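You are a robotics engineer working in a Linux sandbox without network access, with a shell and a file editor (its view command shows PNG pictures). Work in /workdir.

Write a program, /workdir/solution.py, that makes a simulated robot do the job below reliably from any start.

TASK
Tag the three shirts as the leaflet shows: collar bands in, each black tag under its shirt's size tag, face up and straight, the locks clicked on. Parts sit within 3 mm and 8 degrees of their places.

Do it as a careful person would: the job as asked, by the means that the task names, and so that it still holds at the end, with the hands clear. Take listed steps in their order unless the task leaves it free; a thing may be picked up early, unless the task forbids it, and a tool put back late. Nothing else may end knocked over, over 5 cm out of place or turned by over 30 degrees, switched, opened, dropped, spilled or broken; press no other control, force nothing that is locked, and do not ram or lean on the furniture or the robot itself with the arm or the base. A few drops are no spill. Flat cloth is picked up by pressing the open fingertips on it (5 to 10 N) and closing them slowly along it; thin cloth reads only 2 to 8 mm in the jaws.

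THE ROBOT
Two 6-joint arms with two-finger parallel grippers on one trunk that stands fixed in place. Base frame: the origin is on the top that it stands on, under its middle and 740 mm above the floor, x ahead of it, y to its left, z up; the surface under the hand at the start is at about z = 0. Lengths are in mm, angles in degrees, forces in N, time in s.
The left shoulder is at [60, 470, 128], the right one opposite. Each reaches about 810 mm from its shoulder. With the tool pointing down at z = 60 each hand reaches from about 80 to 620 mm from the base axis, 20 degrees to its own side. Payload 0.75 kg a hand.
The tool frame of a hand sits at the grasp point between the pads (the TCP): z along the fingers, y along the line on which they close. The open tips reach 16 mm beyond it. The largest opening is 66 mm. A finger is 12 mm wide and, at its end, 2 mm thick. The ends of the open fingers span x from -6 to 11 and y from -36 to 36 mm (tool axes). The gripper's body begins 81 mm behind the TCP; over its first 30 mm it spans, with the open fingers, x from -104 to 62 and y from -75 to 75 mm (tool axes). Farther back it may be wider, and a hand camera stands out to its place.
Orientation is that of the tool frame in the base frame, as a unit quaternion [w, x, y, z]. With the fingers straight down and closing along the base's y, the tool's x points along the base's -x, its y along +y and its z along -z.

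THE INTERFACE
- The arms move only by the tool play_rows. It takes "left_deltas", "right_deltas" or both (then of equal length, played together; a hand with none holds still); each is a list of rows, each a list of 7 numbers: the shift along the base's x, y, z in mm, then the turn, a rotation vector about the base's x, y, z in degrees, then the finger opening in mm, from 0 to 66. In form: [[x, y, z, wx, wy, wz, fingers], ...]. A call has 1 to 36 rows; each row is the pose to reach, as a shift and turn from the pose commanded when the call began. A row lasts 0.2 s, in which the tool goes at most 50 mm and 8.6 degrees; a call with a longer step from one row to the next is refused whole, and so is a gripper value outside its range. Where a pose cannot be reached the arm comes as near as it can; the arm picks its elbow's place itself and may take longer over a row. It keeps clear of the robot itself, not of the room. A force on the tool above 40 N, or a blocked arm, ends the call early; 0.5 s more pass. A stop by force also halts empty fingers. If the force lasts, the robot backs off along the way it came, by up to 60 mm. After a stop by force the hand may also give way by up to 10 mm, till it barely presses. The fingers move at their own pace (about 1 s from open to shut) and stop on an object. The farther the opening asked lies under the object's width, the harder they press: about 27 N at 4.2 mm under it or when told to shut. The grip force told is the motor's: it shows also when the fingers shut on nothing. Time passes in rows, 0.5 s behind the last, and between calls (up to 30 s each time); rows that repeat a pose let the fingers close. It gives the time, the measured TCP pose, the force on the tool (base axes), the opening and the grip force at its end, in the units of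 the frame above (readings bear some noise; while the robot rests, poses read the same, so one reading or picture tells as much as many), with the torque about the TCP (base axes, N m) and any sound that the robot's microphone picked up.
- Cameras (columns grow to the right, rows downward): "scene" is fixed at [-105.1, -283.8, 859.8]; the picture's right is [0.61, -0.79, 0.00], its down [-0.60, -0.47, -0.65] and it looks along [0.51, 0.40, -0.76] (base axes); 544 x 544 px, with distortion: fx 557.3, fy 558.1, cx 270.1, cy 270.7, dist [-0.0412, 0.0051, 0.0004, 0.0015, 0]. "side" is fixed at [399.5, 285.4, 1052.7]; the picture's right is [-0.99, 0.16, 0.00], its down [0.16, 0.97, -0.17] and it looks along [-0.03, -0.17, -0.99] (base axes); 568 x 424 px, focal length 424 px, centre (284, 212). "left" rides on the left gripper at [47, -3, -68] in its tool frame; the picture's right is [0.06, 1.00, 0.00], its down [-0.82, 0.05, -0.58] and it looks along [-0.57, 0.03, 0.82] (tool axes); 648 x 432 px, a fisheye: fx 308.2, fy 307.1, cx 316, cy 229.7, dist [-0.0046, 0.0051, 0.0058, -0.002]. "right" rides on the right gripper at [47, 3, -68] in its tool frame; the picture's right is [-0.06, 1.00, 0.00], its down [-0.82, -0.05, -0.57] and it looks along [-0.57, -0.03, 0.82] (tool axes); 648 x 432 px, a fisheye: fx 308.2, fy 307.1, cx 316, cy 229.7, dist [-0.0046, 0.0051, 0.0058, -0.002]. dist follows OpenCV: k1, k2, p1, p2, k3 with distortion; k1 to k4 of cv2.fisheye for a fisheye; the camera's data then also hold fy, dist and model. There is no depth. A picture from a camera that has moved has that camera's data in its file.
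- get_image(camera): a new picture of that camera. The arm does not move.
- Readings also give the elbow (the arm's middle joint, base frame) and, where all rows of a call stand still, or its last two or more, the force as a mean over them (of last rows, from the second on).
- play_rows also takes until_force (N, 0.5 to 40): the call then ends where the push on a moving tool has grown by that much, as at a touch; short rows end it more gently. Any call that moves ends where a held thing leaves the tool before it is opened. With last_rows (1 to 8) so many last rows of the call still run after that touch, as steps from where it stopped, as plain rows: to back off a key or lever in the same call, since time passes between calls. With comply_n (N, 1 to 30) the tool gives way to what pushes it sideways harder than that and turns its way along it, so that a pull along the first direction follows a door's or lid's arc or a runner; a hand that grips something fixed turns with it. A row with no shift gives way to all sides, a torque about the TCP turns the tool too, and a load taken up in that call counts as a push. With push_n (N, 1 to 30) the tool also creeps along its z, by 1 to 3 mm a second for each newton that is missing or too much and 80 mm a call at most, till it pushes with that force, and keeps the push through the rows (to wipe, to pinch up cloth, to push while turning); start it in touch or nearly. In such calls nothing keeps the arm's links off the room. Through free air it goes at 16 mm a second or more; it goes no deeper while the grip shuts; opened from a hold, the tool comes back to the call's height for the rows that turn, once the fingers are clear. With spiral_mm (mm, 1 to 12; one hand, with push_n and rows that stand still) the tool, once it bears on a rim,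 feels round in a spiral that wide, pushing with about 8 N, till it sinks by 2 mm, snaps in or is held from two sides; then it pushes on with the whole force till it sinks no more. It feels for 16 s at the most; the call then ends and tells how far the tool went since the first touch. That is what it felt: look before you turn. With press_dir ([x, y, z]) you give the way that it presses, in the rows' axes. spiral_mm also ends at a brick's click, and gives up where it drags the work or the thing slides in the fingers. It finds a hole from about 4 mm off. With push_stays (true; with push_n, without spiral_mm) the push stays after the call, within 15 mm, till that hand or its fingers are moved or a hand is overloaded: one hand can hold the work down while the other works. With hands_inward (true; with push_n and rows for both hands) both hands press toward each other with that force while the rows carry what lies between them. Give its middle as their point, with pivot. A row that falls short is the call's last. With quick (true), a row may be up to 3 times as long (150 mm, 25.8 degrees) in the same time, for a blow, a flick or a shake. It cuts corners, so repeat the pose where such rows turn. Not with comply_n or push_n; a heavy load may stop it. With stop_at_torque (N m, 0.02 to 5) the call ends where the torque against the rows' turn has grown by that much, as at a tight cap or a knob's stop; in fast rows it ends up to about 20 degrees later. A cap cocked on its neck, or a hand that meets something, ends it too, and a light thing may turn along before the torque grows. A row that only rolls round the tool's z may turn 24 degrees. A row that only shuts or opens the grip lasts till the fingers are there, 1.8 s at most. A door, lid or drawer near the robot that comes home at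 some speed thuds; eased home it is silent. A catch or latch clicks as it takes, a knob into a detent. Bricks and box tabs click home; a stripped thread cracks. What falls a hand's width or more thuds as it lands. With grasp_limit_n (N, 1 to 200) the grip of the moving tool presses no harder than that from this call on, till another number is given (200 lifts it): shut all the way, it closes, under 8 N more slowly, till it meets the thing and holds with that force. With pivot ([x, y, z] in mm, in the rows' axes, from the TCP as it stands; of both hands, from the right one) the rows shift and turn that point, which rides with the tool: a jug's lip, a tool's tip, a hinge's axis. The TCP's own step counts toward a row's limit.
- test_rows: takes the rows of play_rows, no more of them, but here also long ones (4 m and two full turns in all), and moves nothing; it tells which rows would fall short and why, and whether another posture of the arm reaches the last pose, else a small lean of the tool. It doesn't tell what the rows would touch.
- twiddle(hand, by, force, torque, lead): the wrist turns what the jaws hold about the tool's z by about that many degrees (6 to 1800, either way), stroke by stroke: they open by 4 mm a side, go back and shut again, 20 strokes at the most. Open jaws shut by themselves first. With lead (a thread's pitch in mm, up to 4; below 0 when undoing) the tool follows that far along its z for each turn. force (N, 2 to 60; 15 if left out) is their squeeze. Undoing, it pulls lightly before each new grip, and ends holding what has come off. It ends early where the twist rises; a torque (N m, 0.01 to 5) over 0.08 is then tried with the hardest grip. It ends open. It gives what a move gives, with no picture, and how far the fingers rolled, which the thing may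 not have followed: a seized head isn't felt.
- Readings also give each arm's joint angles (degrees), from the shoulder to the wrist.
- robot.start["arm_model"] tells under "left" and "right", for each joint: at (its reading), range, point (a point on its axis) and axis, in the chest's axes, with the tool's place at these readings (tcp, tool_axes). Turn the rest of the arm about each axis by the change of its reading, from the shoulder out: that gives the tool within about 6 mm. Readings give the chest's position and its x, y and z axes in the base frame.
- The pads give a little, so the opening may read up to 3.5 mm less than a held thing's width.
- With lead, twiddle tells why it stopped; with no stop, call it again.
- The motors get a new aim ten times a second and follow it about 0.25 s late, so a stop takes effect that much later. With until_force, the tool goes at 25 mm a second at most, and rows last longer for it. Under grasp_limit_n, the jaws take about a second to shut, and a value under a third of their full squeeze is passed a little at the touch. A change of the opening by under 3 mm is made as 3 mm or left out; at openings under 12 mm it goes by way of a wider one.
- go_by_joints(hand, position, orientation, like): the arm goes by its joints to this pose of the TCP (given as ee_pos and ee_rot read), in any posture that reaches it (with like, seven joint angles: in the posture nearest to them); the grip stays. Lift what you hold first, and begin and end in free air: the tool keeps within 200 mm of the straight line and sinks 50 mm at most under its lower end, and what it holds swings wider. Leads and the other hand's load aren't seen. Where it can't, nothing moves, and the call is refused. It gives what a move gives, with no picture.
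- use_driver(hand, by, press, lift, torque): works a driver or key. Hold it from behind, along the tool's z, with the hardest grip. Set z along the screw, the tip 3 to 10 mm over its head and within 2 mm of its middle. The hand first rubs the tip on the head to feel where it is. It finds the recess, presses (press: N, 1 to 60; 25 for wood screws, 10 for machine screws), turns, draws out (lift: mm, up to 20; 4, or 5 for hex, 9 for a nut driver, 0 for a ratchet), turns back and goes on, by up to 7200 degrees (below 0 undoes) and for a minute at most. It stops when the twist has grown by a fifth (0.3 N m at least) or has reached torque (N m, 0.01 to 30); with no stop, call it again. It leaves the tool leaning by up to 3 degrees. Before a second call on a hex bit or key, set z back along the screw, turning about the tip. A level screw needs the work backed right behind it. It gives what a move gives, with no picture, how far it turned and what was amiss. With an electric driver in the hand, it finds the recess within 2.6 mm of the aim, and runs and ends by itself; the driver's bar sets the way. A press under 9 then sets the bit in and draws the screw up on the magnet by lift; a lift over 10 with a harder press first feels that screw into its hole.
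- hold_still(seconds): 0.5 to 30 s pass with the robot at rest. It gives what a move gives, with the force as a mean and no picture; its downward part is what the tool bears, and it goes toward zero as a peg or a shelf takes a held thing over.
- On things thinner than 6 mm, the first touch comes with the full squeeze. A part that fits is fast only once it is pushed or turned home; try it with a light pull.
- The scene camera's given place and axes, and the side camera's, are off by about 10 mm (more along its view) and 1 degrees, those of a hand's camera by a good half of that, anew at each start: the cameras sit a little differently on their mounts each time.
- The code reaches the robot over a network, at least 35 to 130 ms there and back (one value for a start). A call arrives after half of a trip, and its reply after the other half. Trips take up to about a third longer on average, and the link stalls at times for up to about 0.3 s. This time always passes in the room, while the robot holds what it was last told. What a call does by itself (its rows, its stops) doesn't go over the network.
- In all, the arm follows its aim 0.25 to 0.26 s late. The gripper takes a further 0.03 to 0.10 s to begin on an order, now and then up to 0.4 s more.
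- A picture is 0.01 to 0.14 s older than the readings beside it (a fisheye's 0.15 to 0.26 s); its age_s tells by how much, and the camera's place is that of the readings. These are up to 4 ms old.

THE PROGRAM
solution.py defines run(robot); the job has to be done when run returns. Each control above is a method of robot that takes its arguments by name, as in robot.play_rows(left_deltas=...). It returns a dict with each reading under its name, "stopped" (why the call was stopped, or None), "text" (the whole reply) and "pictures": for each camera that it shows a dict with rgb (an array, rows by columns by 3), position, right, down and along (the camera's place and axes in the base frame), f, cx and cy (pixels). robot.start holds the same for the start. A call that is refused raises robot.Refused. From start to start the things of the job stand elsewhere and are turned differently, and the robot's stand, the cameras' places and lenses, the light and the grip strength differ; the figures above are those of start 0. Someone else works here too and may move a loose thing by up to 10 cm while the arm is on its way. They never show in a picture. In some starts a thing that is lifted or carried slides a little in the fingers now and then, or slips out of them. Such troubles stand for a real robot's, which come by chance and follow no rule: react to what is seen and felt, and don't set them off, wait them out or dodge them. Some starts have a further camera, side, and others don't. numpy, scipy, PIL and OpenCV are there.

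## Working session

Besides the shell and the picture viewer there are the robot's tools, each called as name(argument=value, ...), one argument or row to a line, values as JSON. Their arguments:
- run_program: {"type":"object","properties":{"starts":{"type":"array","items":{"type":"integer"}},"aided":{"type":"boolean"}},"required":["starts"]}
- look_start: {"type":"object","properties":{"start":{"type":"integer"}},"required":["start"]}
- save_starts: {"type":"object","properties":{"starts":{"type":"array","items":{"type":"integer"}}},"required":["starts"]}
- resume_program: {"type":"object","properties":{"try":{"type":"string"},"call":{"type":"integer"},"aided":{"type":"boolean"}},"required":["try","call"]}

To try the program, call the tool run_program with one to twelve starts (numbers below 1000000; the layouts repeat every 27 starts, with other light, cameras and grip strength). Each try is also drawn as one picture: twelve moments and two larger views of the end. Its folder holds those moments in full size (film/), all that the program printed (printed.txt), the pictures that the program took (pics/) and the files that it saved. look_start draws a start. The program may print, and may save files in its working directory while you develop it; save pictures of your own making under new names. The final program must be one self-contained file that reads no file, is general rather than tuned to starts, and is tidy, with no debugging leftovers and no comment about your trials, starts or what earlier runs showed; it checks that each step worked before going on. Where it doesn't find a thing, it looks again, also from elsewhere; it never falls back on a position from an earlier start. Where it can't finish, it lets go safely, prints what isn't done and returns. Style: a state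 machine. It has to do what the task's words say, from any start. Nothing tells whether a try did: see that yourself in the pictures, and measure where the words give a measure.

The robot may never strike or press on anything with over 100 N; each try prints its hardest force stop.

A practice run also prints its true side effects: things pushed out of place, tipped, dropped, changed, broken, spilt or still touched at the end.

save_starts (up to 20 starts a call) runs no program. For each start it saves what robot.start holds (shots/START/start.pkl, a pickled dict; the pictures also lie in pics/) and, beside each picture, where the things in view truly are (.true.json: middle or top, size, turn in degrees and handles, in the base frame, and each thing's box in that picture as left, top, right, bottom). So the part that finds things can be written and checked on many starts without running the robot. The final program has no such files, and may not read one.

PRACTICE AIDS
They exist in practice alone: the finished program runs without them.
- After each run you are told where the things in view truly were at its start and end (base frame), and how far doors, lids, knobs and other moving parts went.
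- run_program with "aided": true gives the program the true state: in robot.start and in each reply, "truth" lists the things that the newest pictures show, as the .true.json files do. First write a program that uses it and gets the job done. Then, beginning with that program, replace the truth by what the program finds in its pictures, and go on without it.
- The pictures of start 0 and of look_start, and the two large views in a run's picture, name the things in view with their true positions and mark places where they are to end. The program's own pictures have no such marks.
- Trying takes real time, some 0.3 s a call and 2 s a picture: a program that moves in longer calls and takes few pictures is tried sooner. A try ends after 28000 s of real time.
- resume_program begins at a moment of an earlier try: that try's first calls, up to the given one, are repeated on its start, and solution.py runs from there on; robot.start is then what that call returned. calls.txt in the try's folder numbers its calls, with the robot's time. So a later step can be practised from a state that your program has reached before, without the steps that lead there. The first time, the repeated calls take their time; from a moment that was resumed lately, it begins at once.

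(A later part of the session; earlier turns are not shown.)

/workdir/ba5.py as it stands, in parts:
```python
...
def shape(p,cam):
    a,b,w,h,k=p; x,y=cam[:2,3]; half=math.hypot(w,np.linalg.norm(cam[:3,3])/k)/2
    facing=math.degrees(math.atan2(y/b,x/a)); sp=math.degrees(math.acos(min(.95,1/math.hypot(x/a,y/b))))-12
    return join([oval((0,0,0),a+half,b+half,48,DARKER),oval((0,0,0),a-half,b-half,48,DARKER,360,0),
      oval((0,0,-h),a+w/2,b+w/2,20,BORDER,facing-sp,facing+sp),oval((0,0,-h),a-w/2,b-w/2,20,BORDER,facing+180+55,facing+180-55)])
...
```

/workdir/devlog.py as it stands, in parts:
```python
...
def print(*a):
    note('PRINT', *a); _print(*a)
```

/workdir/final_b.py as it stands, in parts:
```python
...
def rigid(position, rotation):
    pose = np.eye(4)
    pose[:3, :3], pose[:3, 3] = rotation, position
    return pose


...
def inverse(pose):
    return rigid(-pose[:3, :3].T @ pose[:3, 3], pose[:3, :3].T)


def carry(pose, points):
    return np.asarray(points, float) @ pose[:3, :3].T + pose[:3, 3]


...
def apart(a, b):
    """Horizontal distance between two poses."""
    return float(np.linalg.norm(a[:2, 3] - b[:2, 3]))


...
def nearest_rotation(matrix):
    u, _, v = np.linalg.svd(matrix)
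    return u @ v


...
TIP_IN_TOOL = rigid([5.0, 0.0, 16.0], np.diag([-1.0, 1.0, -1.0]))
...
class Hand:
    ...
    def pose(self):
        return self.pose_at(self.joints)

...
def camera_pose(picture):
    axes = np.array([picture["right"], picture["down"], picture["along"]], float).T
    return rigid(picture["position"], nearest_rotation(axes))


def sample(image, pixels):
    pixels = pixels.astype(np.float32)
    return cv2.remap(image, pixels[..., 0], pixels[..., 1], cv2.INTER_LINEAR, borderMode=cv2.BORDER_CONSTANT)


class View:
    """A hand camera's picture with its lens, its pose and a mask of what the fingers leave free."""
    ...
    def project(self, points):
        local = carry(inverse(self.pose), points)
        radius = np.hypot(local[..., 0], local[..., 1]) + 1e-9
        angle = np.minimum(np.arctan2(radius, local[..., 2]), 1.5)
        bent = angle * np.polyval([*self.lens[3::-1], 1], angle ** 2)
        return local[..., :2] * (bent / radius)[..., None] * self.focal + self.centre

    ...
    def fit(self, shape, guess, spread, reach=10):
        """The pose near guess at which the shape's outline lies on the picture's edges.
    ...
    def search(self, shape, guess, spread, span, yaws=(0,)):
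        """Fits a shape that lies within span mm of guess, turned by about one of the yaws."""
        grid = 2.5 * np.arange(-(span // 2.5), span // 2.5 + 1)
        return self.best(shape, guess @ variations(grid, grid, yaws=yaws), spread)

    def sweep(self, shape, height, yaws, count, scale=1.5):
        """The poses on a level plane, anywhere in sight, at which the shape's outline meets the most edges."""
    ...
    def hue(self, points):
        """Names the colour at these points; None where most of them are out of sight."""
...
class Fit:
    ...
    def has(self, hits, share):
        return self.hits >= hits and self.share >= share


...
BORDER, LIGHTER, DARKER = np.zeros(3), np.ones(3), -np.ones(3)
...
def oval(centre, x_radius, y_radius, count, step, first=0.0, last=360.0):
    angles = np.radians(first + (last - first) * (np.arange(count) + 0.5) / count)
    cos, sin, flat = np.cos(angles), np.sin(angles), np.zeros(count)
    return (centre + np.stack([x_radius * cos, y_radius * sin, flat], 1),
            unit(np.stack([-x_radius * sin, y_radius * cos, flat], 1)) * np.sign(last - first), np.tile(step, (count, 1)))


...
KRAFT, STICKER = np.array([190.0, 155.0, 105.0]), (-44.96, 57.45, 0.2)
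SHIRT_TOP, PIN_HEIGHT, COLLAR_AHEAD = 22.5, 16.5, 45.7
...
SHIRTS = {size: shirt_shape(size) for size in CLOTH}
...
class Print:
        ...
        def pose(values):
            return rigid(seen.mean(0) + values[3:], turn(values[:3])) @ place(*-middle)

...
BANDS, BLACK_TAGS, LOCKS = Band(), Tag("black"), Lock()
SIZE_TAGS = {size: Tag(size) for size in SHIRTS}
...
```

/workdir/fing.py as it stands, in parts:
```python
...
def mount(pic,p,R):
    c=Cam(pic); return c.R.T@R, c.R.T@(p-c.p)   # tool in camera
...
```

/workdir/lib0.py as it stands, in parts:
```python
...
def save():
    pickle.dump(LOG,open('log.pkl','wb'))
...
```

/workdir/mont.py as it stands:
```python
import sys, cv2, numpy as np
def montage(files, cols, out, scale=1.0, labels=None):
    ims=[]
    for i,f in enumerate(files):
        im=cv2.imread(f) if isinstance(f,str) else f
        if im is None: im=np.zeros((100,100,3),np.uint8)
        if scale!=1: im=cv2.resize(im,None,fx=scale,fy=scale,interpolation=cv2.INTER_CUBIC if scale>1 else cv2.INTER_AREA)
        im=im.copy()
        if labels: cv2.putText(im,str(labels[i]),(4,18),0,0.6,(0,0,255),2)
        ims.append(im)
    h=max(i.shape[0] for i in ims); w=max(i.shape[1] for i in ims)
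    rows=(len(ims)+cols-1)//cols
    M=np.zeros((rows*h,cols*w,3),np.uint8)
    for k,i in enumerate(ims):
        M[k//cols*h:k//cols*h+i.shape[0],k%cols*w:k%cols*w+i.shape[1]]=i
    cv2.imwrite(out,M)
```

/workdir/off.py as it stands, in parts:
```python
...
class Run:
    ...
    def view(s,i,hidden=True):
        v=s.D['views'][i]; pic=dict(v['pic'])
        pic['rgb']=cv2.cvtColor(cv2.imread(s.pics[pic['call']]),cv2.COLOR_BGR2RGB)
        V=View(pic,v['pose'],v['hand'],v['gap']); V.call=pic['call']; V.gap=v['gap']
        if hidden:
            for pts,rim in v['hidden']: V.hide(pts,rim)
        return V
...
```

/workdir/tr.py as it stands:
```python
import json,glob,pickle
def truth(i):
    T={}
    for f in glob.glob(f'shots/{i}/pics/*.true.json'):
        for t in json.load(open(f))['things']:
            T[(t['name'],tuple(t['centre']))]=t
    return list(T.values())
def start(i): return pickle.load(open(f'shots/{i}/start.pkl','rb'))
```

View /workdir/cmp_a.png

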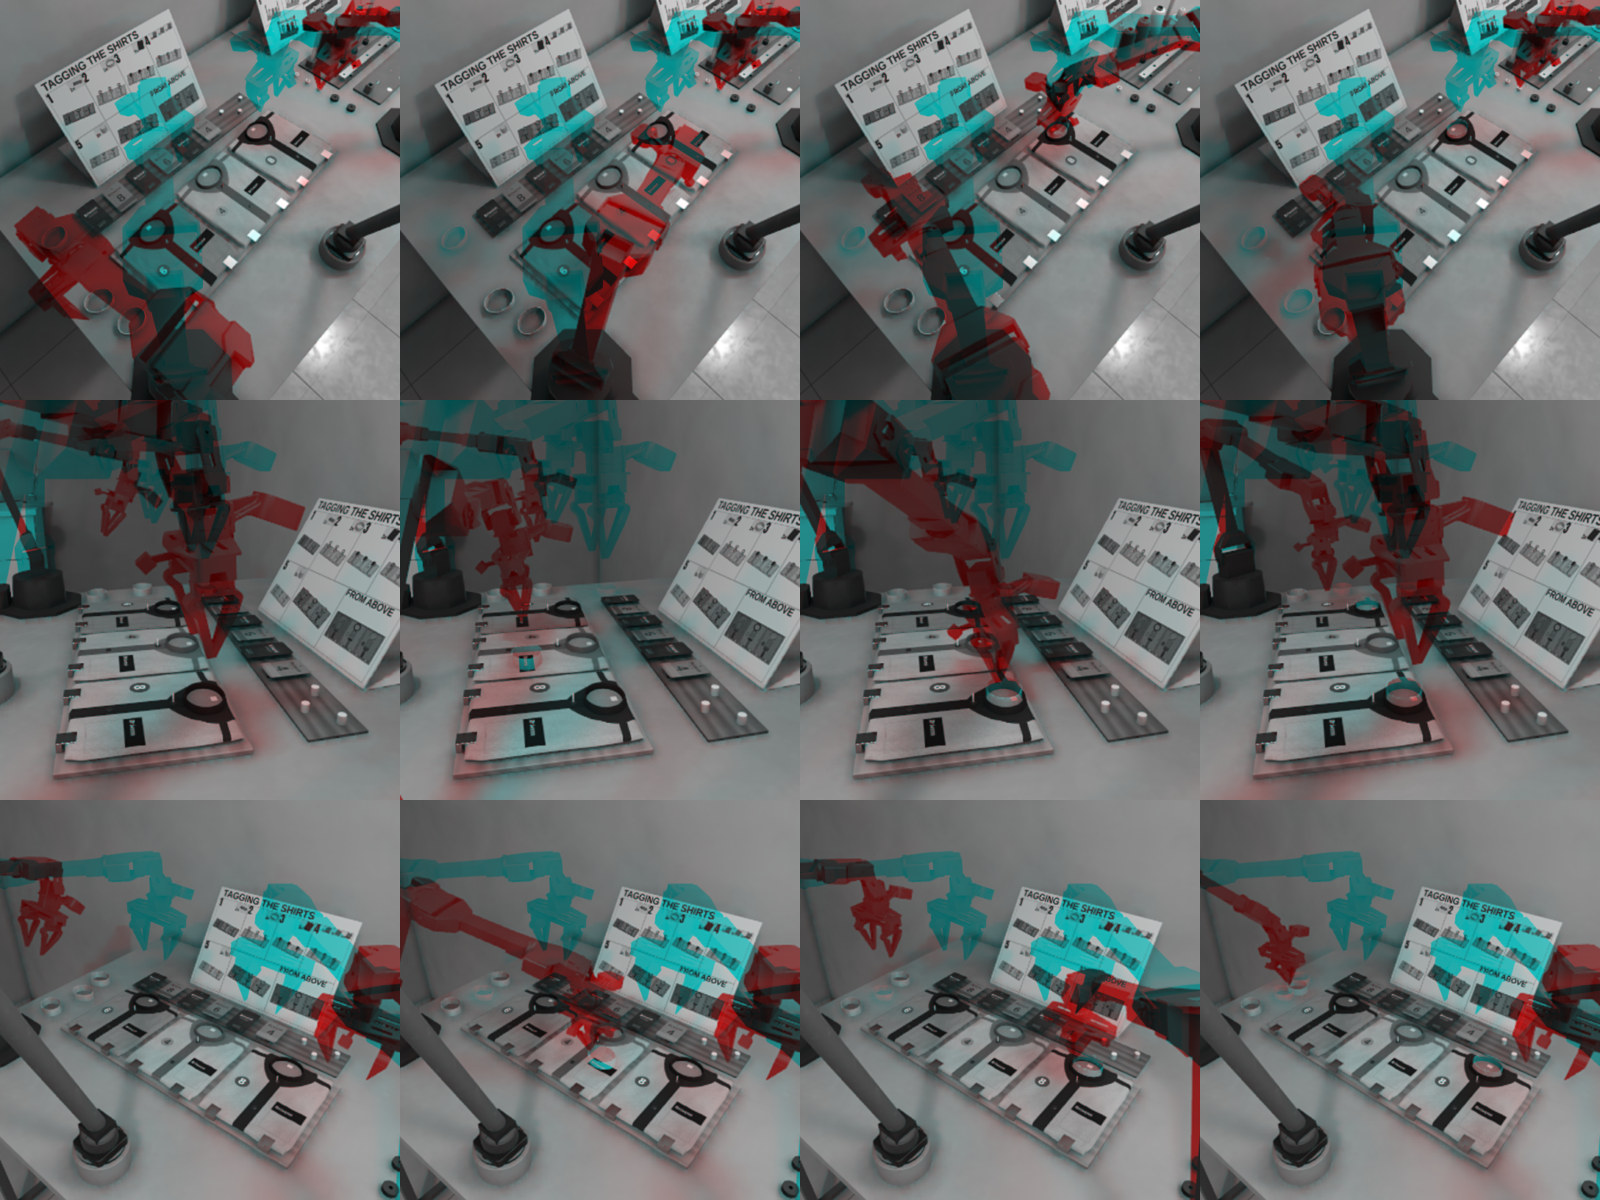

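```bash
cd /workdir && cat > csheet.py <<'EOF'
import glob, json, os, sys, numpy as np, cv2
from PIL import Image
def load(d):
    calls=[l.split() for l in open(d+'/calls.txt') if 'get_image' in l]
    pics=[p for p in sorted(glob.glob(d+'/pics/*.png')) if not os.path.basename(p).startswith('000')]
    return [(int(c[0]),p,json.load(open(p[:-3]+'json'))) for c,p in zip(calls,pics)]
def sheet(sel,out,cols=4,size=(324,216)):
    tiles=[]
    for c,p,j in sel:
        im=np.array(Image.open(p).convert('RGB').resize(size))
        cv2.putText(im,f'{p.split("/")[1][-3:]} c{c} {os.path.basename(p)[:-4]} {np.round(j["position"]).astype(int)}',(4,14),0,0.42,(255,255,0),1)
        tiles.append(im)
    while len(tiles)%cols: tiles.append(tiles[0]*0)
    Image.fromarray(np.vstack([np.hstack(tiles[i:i+cols]) for i in range(0,len(tiles),cols)])).save(out)
if __name__=='__main__':
    sel=[]
    for r in ('058_start313','058_start315','056_start298'):
        sel+=[x for x in load('runs/'+r)[12:50] if x[2]['position'][1]>390][:10]
    sheet(sel,'sheet_bands.png',5,(300,200))
EOF
python3 csheet.py
```

```text
(no output)
```

View /workdir/sheet_bands.png

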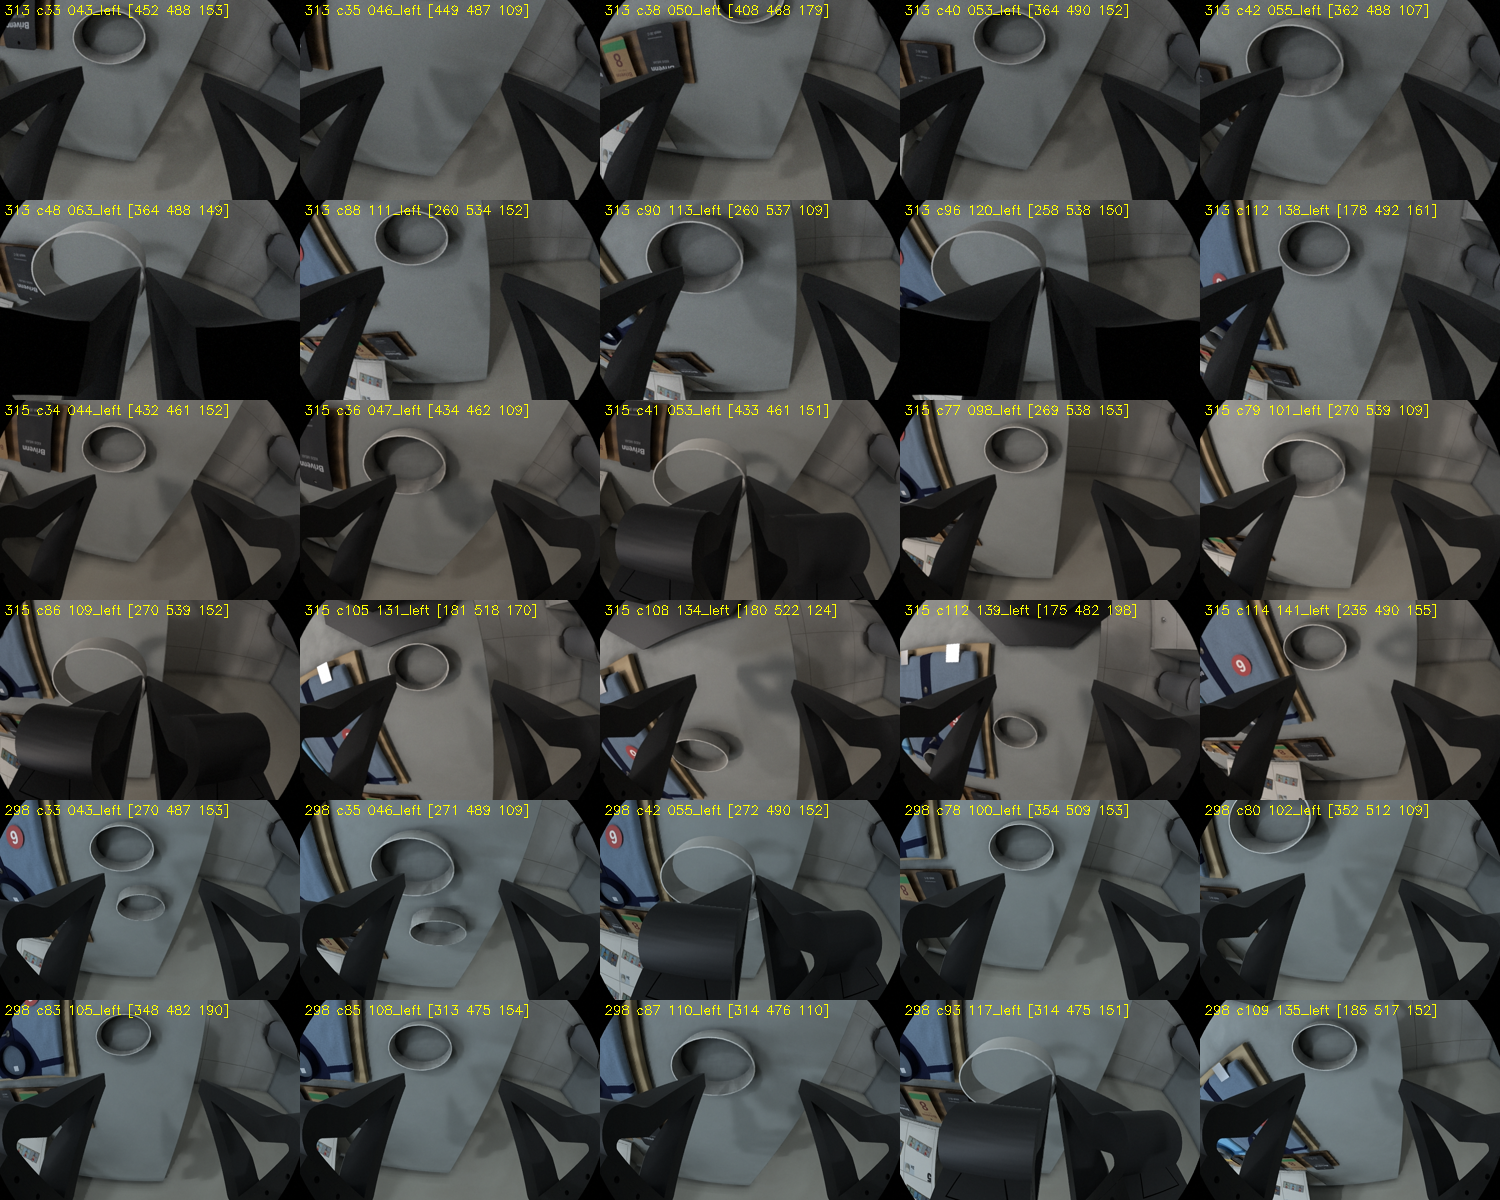

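```bash
cd /workdir && python3 - <<'EOF'
from csheet import *
a=load('runs/058_start308'); b=load('runs/058_start316')
sel=a[0:5]+[x for x in a[-26:] if 'right' in x[1] and (x[2]['position'][0]>300 or x[2]['position'][2]>190)][:10]
while len(sel)%5: sel.append(a[0])
sel+=b[3:5]+[x for x in b[-32:] if 'right' in x[1] and (x[2]['position'][0]>320 or x[2]['position'][2]>190)][:13]
sheet(sel,'sheet_locks.png',5,(312,208))
EOF
```

```text
(no output)
```

View /workdir/sheet_locks.png

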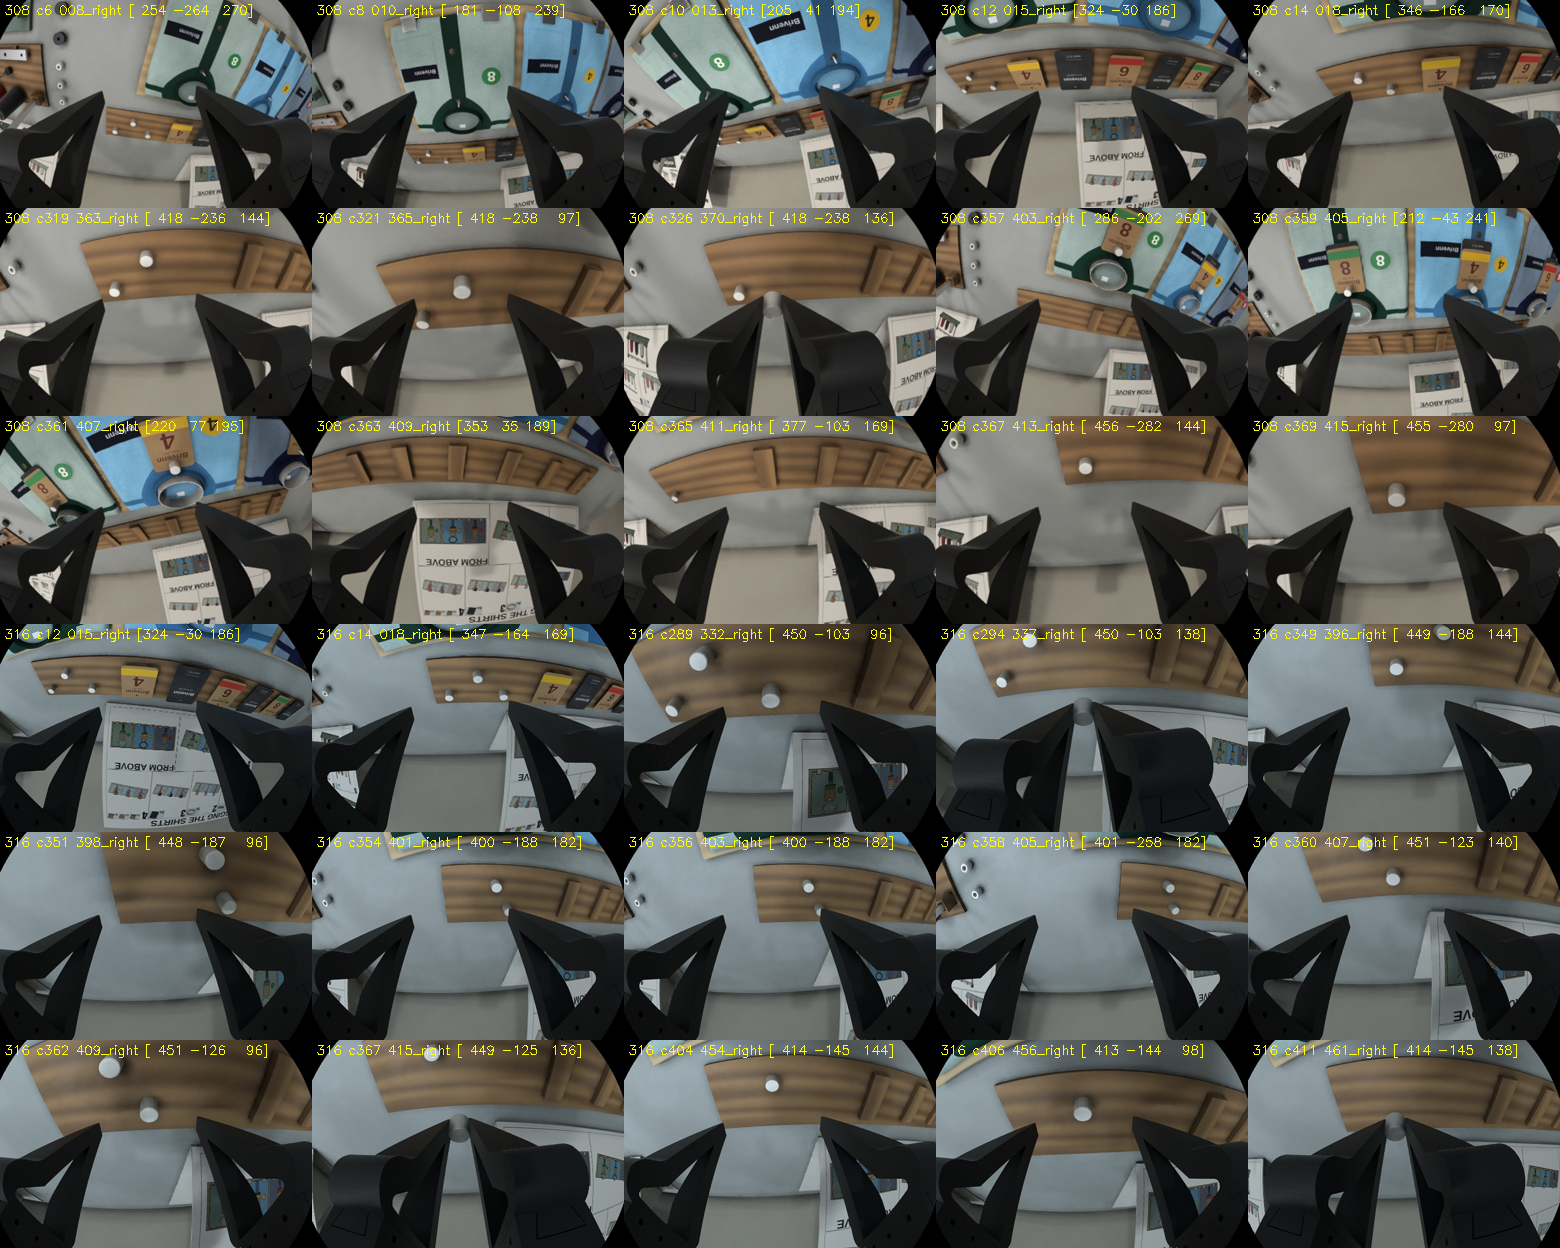

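```bash
cd /workdir && cat lo.py | head -40; echo ------; cat marg.py; echo ------; cat off.py | head -60; echo -----; ls runs/*/log.pkl | wc -l; nproc; grep -n "hue\|HUES" src/*.py
```

```text
STEPS[:3] = []
------
import glob,re,sys,collections,numpy as np
S=collections.defaultdict(list)
for d in sorted(sum((glob.glob('/workdir/runs/'+g) for g in sys.argv[1:]),[])):
    for l in open(d+'/notes.txt'):
        m=re.match(r'c\d+ v(\d+) (spot shirt|spot|shirt|part|held|check|found|fingers) (.*?) hits (\d+) share (\S+)',l)
        if m:
            k=m[3] if m[2] in('spot','part','held','check','found') else ''
            k=re.sub(r'size \d','size',k)
            S[m[2],k].append((int(m[4]),float(m[5]),d.split('/')[-1].replace('start','')+':'+m[1]))
for k,v in sorted(S.items()):
    if k[0]=='spot shirt': v=[x for x in v if x[1]>0.8 and x[0]>60]
    h=sorted(x[0] for x in v); s=sorted(v,key=lambda x:x[1])
    print(f'{k[0]} {k[1]}'.ljust(18),f'n{len(v)}'.ljust(6),'hits',h[:4],'med',h[len(h)//2],'share',[x[1] for x in s[:4]],'med',s[len(s)//2][1],s[0][2],min(v)[2])
------
import glob,pickle,sys,time
import numpy as np, cv2
from mont import montage
import tr
for f in sorted(glob.glob('/workdir/src/*.py')): exec(compile(open(f).read(),f,'exec'))
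np.set_printoptions(precision=2,suppress=True,linewidth=170)
def old_log(path):
    L=pickle.load(open(path,'rb'))
    return L[0]['r'],[e for e in L if e['kind']=='pic']
def old_tool(e): return rigid(e['p'],nearest_rotation(e['R']))
def bgr(view): return cv2.cvtColor(np.clip(view.image,0,255).astype(np.uint8),cv2.COLOR_RGB2BGR)
def overlay(view,items,scale=2,crop=None,gamma=1.0):
    im=bgr(view)
    if gamma!=1: im=(255*(im/255.)**gamma).astype(np.uint8)
    im=cv2.resize(im,None,fx=scale,fy=scale,interpolation=cv2.INTER_CUBIC)
    for shape,fit in items:
        pose=getattr(fit,'pose',fit)
        pts=shape.outline(inverse(pose)@view.pose,2.5)[0] if hasattr(shape,'outline') else np.asarray(shape,float)
        px=view.project(carry(pose,pts))
        for k,p in enumerate(px):
            c=(0,0,255)
            if hasattr(fit,'hit') and len(fit.hit)==len(px): c=(0,255,0) if fit.hit[k] else ((0,0,255) if fit.in_sight[k] else (255,128,0))
            q=(p+0.5)*scale-0.5
            cv2.circle(im,(int(q[0]*16),int(q[1]*16)),16,c,-1,cv2.LINE_AA,4)
    if crop is not None:
        c=(view.project(np.asarray(crop[0],float))+0.5)*scale
        im=cv2.getRectSubPix(im,crop[1],(float(c[0]),float(c[1])))
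    return cv2.rotate(im,cv2.ROTATE_180)
def show(p): return np.r_[p[:3,3],yaw_of(p),np.degrees(p[0,2]),np.degrees(p[1,2])]
import os,json
class Run:
    def __init__(s,name):
        if not os.path.isdir(name): name=sorted(glob.glob(f'/workdir/runs/{name}'))[-1]
        s.dir=name; s.D=pickle.load(open(name+'/log.pkl','rb')); s.pics={}
        fs=sorted([f for f in glob.glob(name+'/pics/*.png') if not os.path.basename(f).startswith('000_')],key=lambda f:int(os.path.basename(f).split('_')[0]))
        calls=[i+1 for i,c in enumerate(s.D['calls']) if c[0]=='get_image']
        s.pics=dict(zip(calls[::-1],fs[::-1])) if len(fs)>=len(calls) else dict(zip(calls,fs))
        s.fits=s.D['fits']
    def view(s,i,hidden=True):
        v=s.D['views'][i]; pic=dict(v['pic'])
        pic['rgb']=cv2.cvtColor(cv2.imread(s.pics[pic['call']]),cv2.COLOR_BGR2RGB)
        V=View(pic,v['pose'],v['hand'],v['gap']); V.call=pic['call']; V.gap=v['gap']
        if hidden:
            for pts,rim in v['hidden']: V.hide(pts,rim)
        return V
    def draw(s,i,scale=1,crop=None,gamma=1.0):
        class F: pass
        items=[]
        for f in s.fits:
            if f['view']==i and f['shape']:
                o=F(); o.__dict__.update(f); items.append((eval(f['shape']),o))
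        return overlay(s.view(i),items,scale,crop,gamma)
    def sheet(s,ids,out='v/a.png',cols=2,scale=1,shrink=1.0):
        ids=[i for i in ids if s.D['views'][i]['pic'].get('call') in s.pics]
        montage([s.draw(i,scale) for i in ids],cols,out,shrink,[f"v{i} c{s.D['views'][i]['pic']['call']}" for i in ids])
def joint_log(R,side):
    S=R.D['start']; tool=rigid(S[side+'_ee_pos'],from_quaternion(S[side+'_ee_rot'])); aim=tool.copy(); out=[]
    for i,(n,kw,r) in enumerate(R.D['calls']):
        if n=='play_rows' and side+'_deltas' in kw:
            rows=np.array(kw[side+'_deltas']); 
-----
126
2
src/c_view.py:4:HUES = {6: (0.62, 0.20, 0.18), 4: (0.48, 0.39, 0.13), 8: (0.23, 0.48, 0.29), "kraft": (0.42, 0.34, 0.24),
src/c_view.py:178:    def hue(self, points):
src/c_view.py:185:        name = min(HUES, key=lambda name: np.linalg.norm(colour / colour.sum() - HUES[name]))
src/c_view.py:190:        seen = [(self.hue(carry(pose, points)), hue) for points, hue in shape.marks]
src/c_view.py:191:        return 2 * sum(hue == wanted for hue, wanted in seen) >= len(seen) and all(hue in (wanted, None) for hue, wanted in seen)
src/c_view.py:305:    marks = [(oval((x, y, 0), 3, 4, 12, BORDER)[0], hue)
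src/c_view.py:306:             for x, hue in ((foot + 12, kind), (-4, "kraft" if stripe else kind)) for y in (-20, 20)]
src/f_job.py:127:                size = view.hue(carry(guess, oval(STICKER, 12, 12, 16, BORDER)[0]))
```

```bash
cd /workdir && python3 - <<'EOF'
import glob, numpy as np
from PIL import Image
seen={}
for d in sorted(glob.glob('runs/*_start*')):
    s=int(d.split('start')[1]); seen[s]=d+'/pics'
for d in glob.glob('shots/*'):
    seen.setdefault(int(d.split('/')[1]), d+'/pics')
print(len(seen))
tiles=[]
for s,d in sorted(seen.items()):
    for side in ('left','right'):
        f=glob.glob(d+f'/000_{side}.png')
        if f: tiles.append(np.array(Image.open(f[0]).convert('RGB').resize((108,72))))
print(len(tiles))
while len(tiles)%14: tiles.append(tiles[0]*0)
Image.fromarray(np.vstack([np.hstack(tiles[i:i+14]) for i in range(0,len(tiles),14)])).save('allstarts.png')
EOF
```

```text
91
118
```

View /workdir/allstarts.png

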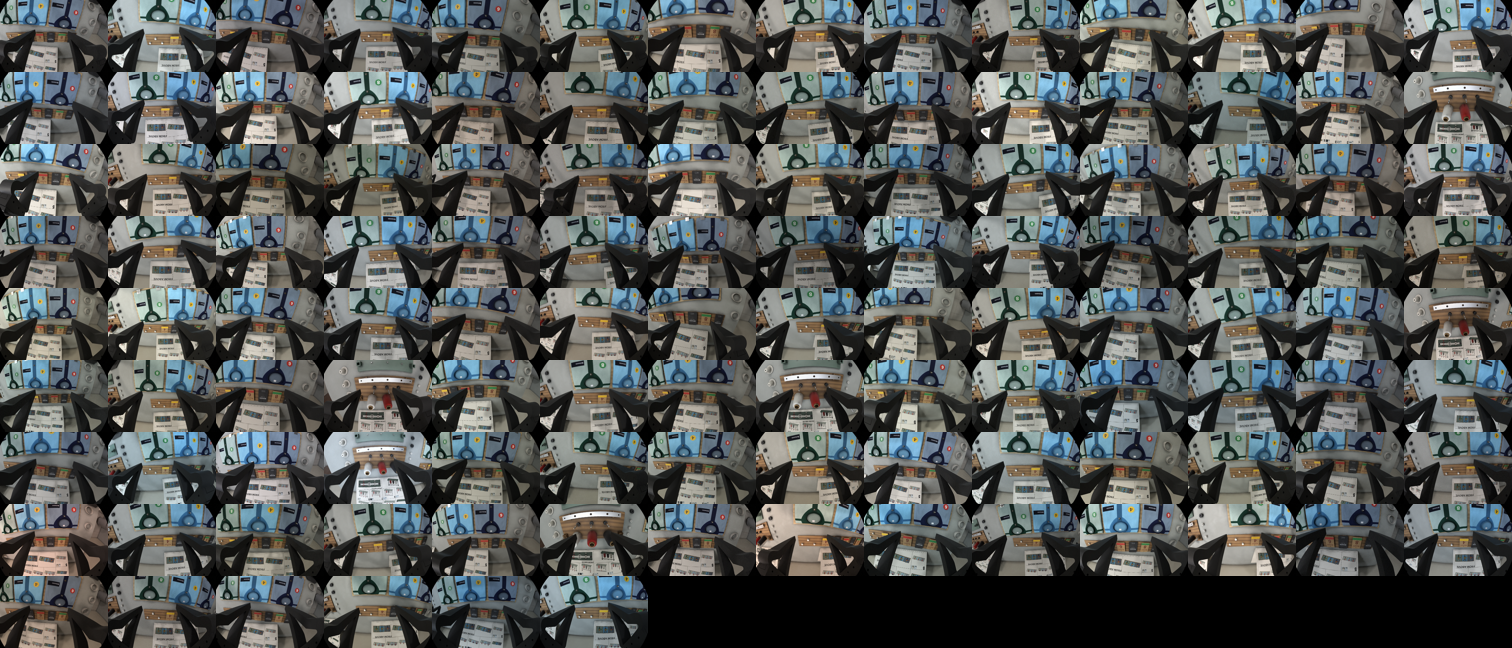

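```bash
cd /workdir && cat > wb1.py <<'EOF'
from off import *
import collections
out=[]; est={}
for d in sorted(glob.glob('runs/03[389]_*')+glob.glob('runs/04[0-6]_*')):
    try: R=Run(d)
    except Exception as e: continue
    files=sorted(R.pics.items())
    if len(files)<30: continue
    for side,fs in (('right',files[:5]),('left',files[5:12])):
        if not all(side in f for _,f in fs): break
        est[d,side]=np.array([cv2.imread(f)[::4,::4,::-1] for _,f in fs]+[cv2.imread(d+f'/pics/000_{side}.png')[::4,::4,::-1]])
    else:
        for f in R.fits:
            n=f['shape']
            if not n or f['share']<0.85 or f['fn']!='search' or not (n.startswith('TAGS') or n=='LOCK' or n.startswith('SHIRTS')): continue
            call=R.D['views'][f['view']]['pic'].get('call')
            if call not in R.pics: continue
            if n.startswith('SHIRTS') and f['view']%3: continue
            V=R.view(f['view']); side='left' if 'left' in R.pics[call] else 'right'
            marks=eval(n).marks or [(oval(STICKER,12,12,16,BORDER)[0],'st'+n[7])]
            for pts,h in marks:
                px=V.project(carry(f['pose'],pts))[None]; free=sample(V.free,px)[0]>0.99
                if free.mean()<0.25: continue
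                out.append((d,side,call,h,np.median(sample(V.image,px)[0][free],axis=0)))
pickle.dump((out,est),open('wb.pkl','wb')); print(len(out),len(est))
EOF
time python3 wb1.py
```

```text
795 10
real	0m20.857s
user	0m13.215s
sys	0m0.658s
```

```bash
cd /workdir && for d in runs/*; do n=$(ls $d/pics 2>/dev/null | grep -c png); [ $n -gt 12 ] && echo -n "$(basename $d):$n:$(ls $d/log.pkl 2>/dev/null | wc -l) "; done; df -h . | tail -1
```

```text
045_start15:121:1 045_start19:131:1 046_start15:121:1 046_start19:125:1 046_start20:124:1 047_start200:112:0 047_start201:112:0 047_start202:104:0 047_start203:119:0 047_start204:112:0 047_start205:119:0 047_start206:116:0 047_start207:119:0 047_start208:116:0 047_start209:112:0 047_start210:112:0 047_start211:121:0 049_start211:19:1 050_start211:114:1 051_start211:16:1 053_start211:63:1 054_start10:42:1 054_start108:41:1 054_start144:41:1 054_start147:37:1 054_start211:41:1 054_start7:41:1 054_start8:41:1 055_start10:134:1 055_start147:128:1 055_start2:131:1 055_start211:132:1 056_start293:119:0 056_start294:123:0 056_start295:115:0 056_start296:115:0 056_start297:115:0 056_start298:118:0 056_start299:115:0 056_start300:115:0 056_start301:115:0 056_start302:129:0 056_start303:119:0 056_start304:116:0 057_start207:16:1 057_start302:16:1 058_start305:123:0 058_start306:119:0 058_start307:124:0 058_start308:120:0 058_start309:116:0 058_start310:111:0 058_start311:119:0 058_start312:117:0 058_start313:126:0 058_start314:118:0 058_start315:118:0 058_start316:124:0 /dev/vda        252G  4.5G   77G   6% /
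```

```bash
cd /workdir && cat > wb1.py <<'EOF'
import sys, pickle
from csheet import *
from final_b import *
import final_b
cv2.setNumThreads(1)
def rgb(p): return np.array(Image.open(p).convert('RGB'))
def work(d):
    L=load(d); out=[]; est={}; gain={}; mount={}
    for side,fs in (('right',L[:5]),('left',L[5:12])):
        e=est[d,side]=np.array([rgb(p)[::4,::4] for _,p,_ in fs]+[rgb(d+f'/pics/000_{side}.png')[::4,::4]])
        px=e.reshape(-1,3).astype(float); px=px[px.sum(1)>150]; gain[side]=1/3/np.median(px/px.sum(1,keepdims=True),axis=0)
        s=1 if side=='left' else -1
        mount[side]=inverse(TIP_IN_TOOL)@rigid([47,-3*s,-68],nearest_rotation(np.array([[.06*s,1,0],[-.82,.05*s,-.58],[-.57,.03*s,.82]]).T))
    def view(x):
        c,p,j=x; side='left' if 'left' in p else 'right'; raw=rgb(p); pose=camera_pose(j)
        V=View(dict(j,rgb=raw*gain[side]),pose,pose@inverse(mount[side])); V.raw=raw.astype(np.float32); V.side=side; V.call=c; V.path=p
        return V
    def rec(V,pose,marks,where):
        for pts,h in marks:
            px=V.project(carry(pose,pts))[None]; free=sample(V.free,px)[0]>0.99
            if free.mean()>0.9: out.append((d,V.side,V.path,where,h,np.median(sample(V.raw,px)[0][free],axis=0),px[0].mean(0)))
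    def mostly(V,shape,pose):
        seen=[(V.hue(carry(pose,p)),h) for p,h in shape.marks]; g=lambda h:'grey' if h in('black','white') else h
        return sum(g(a)==g(b) for a,b in seen)>len(seen)/2
    parts=[]
    for i in (3,4,7,8):
        V=view(L[i])
        for kind in (BLACK_TAGS,*SIZE_TAGS.values(),LOCKS):
            if kind is LOCKS and i>4: continue
            for g in V.sweep(kind.shape,kind.rest,kind.yaws,8):
                if apart(g,V.pose)>300 or g[0,3]<440: continue
                f=V.fit(kind.shape,g,(3,3,kind.loose[2],8,8,5),6)
                if f.has(kind.plainly[0],0.8) and mostly(V,kind.shape,f.pose):
                    rec(V,f.pose,kind.shape.marks,'survey'); parts.append((kind,f.pose))
    for x in L[12:]:
        p=np.array(x[2]['position'])
        if p[0]>380 and p[2]<105 and parts:
            V=view(x); kind,pose=min(parts,key=lambda q:abs(q[1][1,3]-p[1]))
            if abs(pose[1,3]-p[1])>30: continue
            f=V.search(kind.shape,pose,(4,4,kind.loose[2],10,10,8),20)
            if f.has(30,0.85) and mostly(V,kind.shape,f.pose): rec(V,f.pose,kind.shape.marks,'close')
        elif p[0]<300 and 135<p[2]<155 and x[2]['along'][2]<-0.7 and x[0]>130 and p[1]<400:
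            V=view(x)
            for g in V.sweep(SHIRTS[4],SHIRT_TOP,range(-8,9,4),2,2.5):
                if apart(g,V.pose)>130: continue
                f=V.fit(SHIRTS[4],g,(3,3,3,8,8,8),9); st=oval(STICKER,12,12,16,BORDER)[0]; size=V.hue(carry(f.pose,st))
                if size not in SHIRTS: continue
                rec(V,f.pose,[(st,f'st{size}')],'shirt')
                for kind in (BLACK_TAGS,SIZE_TAGS[size],LOCKS):
                    t=V.search(kind.shape,f.pose@kind.seat,kind.loose,5)
                    if t.has(30,0.8) and mostly(V,kind.shape,t.pose) and (kind is not LOCKS or x[0]>280): rec(V,t.pose,kind.shape.marks,'shirt')
                break
    return out,est
if __name__=='__main__':
    from multiprocessing import Pool
    ds=sorted(glob.glob('runs/047_*')+glob.glob('runs/05[68]_*'))
    out,est=[],{}
    for o,e in Pool(2).imap(work,ds): out+=o; est.update(e)
    pickle.dump((out,est),open('wb.pkl','wb')); print(len(out),len(est))
EOF
time OMP_NUM_THREADS=1 python3 wb1.py
```

```text
2591 72
real	2m19.251s
user	3m55.616s
sys	0m15.183s
```

```bash
cd /workdir && cat > wb2.py <<'EOF'
import pickle, collections
from final_b import *
np.set_printoptions(precision=3,suppress=True,linewidth=170)
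out,est=pickle.load(open('wb.pkl','rb'))
r,c=np.indices((108,162))*4; inside=np.hypot(c-316,r-229.7)<322
def none(e): return np.full(3,100.)
def chroma(px): return np.median(px/px.sum(1,keepdims=True),axis=0)
def bright_half(e,q=50,pics=slice(0,-1)):
    px=e[pics][:,inside].reshape(-1,3)+1.; s=px.sum(1); k=s>np.percentile(s,q); return chroma(px[k])*np.median(s[k])
def perc(e,q,pics=slice(0,-1)):
    return np.percentile(e[pics][:,inside].reshape(-1,3)+1.,q,axis=0)
def fingers(e):
    m=e[:-1].max(0).sum(2); k=inside&(m<np.percentile(m[inside],20)); return e[:-1][:,k].reshape(-1,3).mean(0)*4+1
E={'none':none,'half':bright_half,'half_start':lambda e:bright_half(e,50,slice(-1,None)),'top5':lambda e:bright_half(e,95),'q35':lambda e:bright_half(e,35),'p70':lambda e:perc(e,70),'p70_start':lambda e:perc(e,70,slice(-1,None)),'fingers':fingers}
for name,f in E.items():
    W={k:f(e) for k,e in est.items()}
    print(name,'white',np.mean([w/w.sum() for w in W.values()],0),np.percentile([w.mean() for w in W.values()],[0,50,100]))
    G=collections.defaultdict(list)
    for d,side,p,where,h,col,px in out: G[h].append((col+1)/W[d,side]*100)
    for h in ('black','white','kraft',4,6,8,'st4','st6','st8') if name in('none','half') else ('black','white','kraft'):
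        a=np.array(G[h]); s=a/a.sum(1,keepdims=True)
        print('  ',str(h).ljust(6),len(a),'mean',s.mean(0),'sd',s.std(0),'sum',np.percentile(a.sum(1),[0,1,50,99,100]).round())
EOF
python3 wb2.py
```

```text
none white [0.333 0.333 0.333] [100. 100. 100.]
   black  912 mean [0.331 0.333 0.337] sd [0.016 0.005 0.014] sum [ 61.  71. 116. 179. 214.]
   white  502 mean [0.337 0.336 0.326] sd [0.01  0.002 0.01 ] sum [324. 376. 570. 762. 768.]
   kraft  556 mean [0.419 0.339 0.242] sd [0.014 0.005 0.012] sum [118. 194. 303. 453. 499.]
   4      234 mean [0.489 0.398 0.113] sd [0.014 0.006 0.013] sum [194. 229. 374. 541. 547.]
   6      204 mean [0.609 0.205 0.186] sd [0.026 0.013 0.015] sum [146. 171. 244. 358. 368.]
   8      162 mean [0.224 0.489 0.287] sd [0.013 0.009 0.011] sum [125. 127. 196. 283. 292.]
   st4    2 mean [0.513 0.399 0.088] sd [0.008 0.005 0.003] sum [245. 245. 245. 246. 246.]Traceback (most recent call last):
  File "/workdir/wb2.py", line 21, in <module>
    a=np.array(G[h]); s=a/a.sum(1,keepdims=True)
                          ~~~~~^^^^^^^^^^^^^^^^^
    return umr_sum(a, axis, dtype, out, keepdims, initial, where)
numpy.exceptions.AxisError: axis 1 is out of bounds for array of dimension 1
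```

```bash
cd /workdir && cat runs/058_start307/pics/176_right.json; echo; sed -i 's/135<p\[2\]<155/150<p[2]<175/' wb1.py && OMP_NUM_THREADS=1 python3 wb1.py && python3 wb2.py
```

```text
{"position": [212.3, -161.0, 163.9], "right": [0.0366, 0.9991, 0.0178], "down": [0.7663, -0.0395, 0.6413], "along": [0.6415, -0.0098, -0.7671], "f": 308.2, "cx": 316.0, "cy": 229.7, "fy": 307.1, "dist": [-0.0046, 0.0051, 0.0058, -0.002], "model": "fisheye", "age_s": 0.167}
5523 72
none white [0.333 0.333 0.333] [100. 100. 100.]
   black  1311 mean [0.33  0.333 0.337] sd [0.016 0.005 0.014] sum [ 61.  73. 120. 185. 214.]
   white  1040 mean [0.338 0.336 0.326] sd [0.011 0.003 0.01 ] sum [324. 378. 563. 755. 768.]
   kraft  1313 mean [0.418 0.339 0.243] sd [0.014 0.004 0.011] sum [118. 196. 305. 443. 499.]
   4      482 mean [0.485 0.396 0.118] sd [0.013 0.006 0.012] sum [194. 237. 386. 524. 547.]
   6      458 mean [0.603 0.207 0.19 ] sd [0.021 0.009 0.013] sum [146. 182. 252. 351. 368.]
   8      418 mean [0.23  0.477 0.293] sd [0.012 0.012 0.012] sum [125. 139. 217. 314. 328.]
   st4    165 mean [0.499 0.405 0.096] sd [0.015 0.008 0.01 ] sum [217. 240. 364. 478. 483.]
   st6    172 mean [0.647 0.188 0.165] sd [0.014 0.005 0.01 ] sum [163. 164. 222. 301. 303.]
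   st8    164 mean [0.213 0.496 0.291] sd [0.01  0.006 0.01 ] sum [121. 130. 194. 246. 249.]
half white [0.334 0.339 0.327] [101.26  130.988 179.493]
   black  1311 mean [0.328 0.327 0.345] sd [0.004 0.002 0.004] sum [ 45.  64.  95. 139. 155.]
   white  1040 mean [0.338 0.331 0.331] sd [0.003 0.001 0.003] sum [268. 295. 415. 534. 550.]
   kraft  1313 mean [0.417 0.334 0.249] sd [0.004 0.001 0.004] sum [ 78. 164. 237. 325. 355.]
   4      482 mean [0.488 0.391 0.121] sd [0.01  0.004 0.011] sum [136. 180. 287. 390. 408.]
   6      458 mean [0.6   0.204 0.195] sd [0.018 0.009 0.01 ] sum [132. 139. 216. 249. 260.]
   8      418 mean [0.231 0.471 0.299] sd [0.008 0.011 0.004] sum [120. 123. 161. 211. 260.]
   st4    165 mean [0.5   0.401 0.098] sd [0.01  0.005 0.007] sum [175. 190. 312. 354. 373.]
   st6    172 mean [0.644 0.185 0.171] sd [0.005 0.003 0.003] sum [150. 153. 191. 219. 223.]
   st8    164 mean [0.215 0.49  0.295] sd [0.004 0.005 0.003] sum [109. 111. 131. 165. 188.]
half_start white [0.333 0.339 0.329] [ 95.969 137.125 187.94 ]
   black  1311 mean [0.33  0.327 0.343] sd [0.004 0.002 0.004] sum [ 51.  59.  91. 133. 152.]
   white  1040 mean [0.339 0.331 0.33 ] sd [0.003 0.001 0.002] sum [258. 282. 410. 530. 555.]
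   kraft  1313 mean [0.419 0.334 0.247] sd [0.004 0.001 0.004] sum [ 75. 158. 228. 317. 346.]
top5 white [0.341 0.337 0.323] [137.369 181.029 230.679]
   black  1311 mean [0.322 0.329 0.349] sd [0.006 0.003 0.006] sum [ 36.  43.  67.  93. 103.]
   white  1040 mean [0.33  0.333 0.337] sd [0.004 0.001 0.003] sum [203. 232. 312. 375. 388.]
   kraft  1313 mean [0.411 0.337 0.252] sd [0.007 0.002 0.005] sum [ 65. 117. 168. 216. 241.]
q35 white [0.335 0.339 0.326] [ 95.605 123.296 170.745]
   black  1311 mean [0.327 0.327 0.346] sd [0.004 0.002 0.004] sum [ 48.  68. 102. 148. 166.]
   white  1040 mean [0.337 0.331 0.332] sd [0.003 0.001 0.003] sum [286. 315. 445. 563. 590.]
   kraft  1313 mean [0.416 0.334 0.249] sd [0.004 0.001 0.004] sum [ 84. 175. 254. 347. 380.]
p70 white [0.329 0.34  0.331] [ 97.333 125.5   173.   ]
   black  1311 mean [0.332 0.326 0.342] sd [0.005 0.003 0.005] sum [ 47.  67.  99. 145. 162.]
   white  1040 mean [0.344 0.329 0.327] sd [0.005 0.002 0.004] sum [281. 308. 434. 556. 573.]
   kraft  1313 mean [0.423 0.332 0.245] sd [0.006 0.003 0.005] sum [ 82. 172. 248. 340. 373.]
p70_start white [0.32  0.339 0.341] [ 91.333 128.833 179.333]
   black  1311 mean [0.343 0.329 0.328] sd [0.008 0.005 0.01 ] sum [ 53.  63.  96. 140. 158.]
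   white  1040 mean [0.351 0.329 0.32 ] sd [0.008 0.006 0.008] sum [272. 292. 431. 551. 576.]
   kraft  1313 mean [0.432 0.332 0.235] sd [0.008 0.005 0.009] sum [ 79. 167. 241. 331. 363.]
fingers white [0.335 0.339 0.327] [ 47.815  90.224 127.739]
   black  1311 mean [0.328 0.328 0.344] sd [0.005 0.002 0.005] sum [ 73.  84. 136. 198. 219.]
   white  1040 mean [0.337 0.331 0.332] sd [0.007 0.002 0.006] sum [422. 492. 641. 874. 941.]
   kraft  1313 mean [0.417 0.334 0.248] sd [0.007 0.003 0.006] sum [146. 228. 346. 503. 562.]
```

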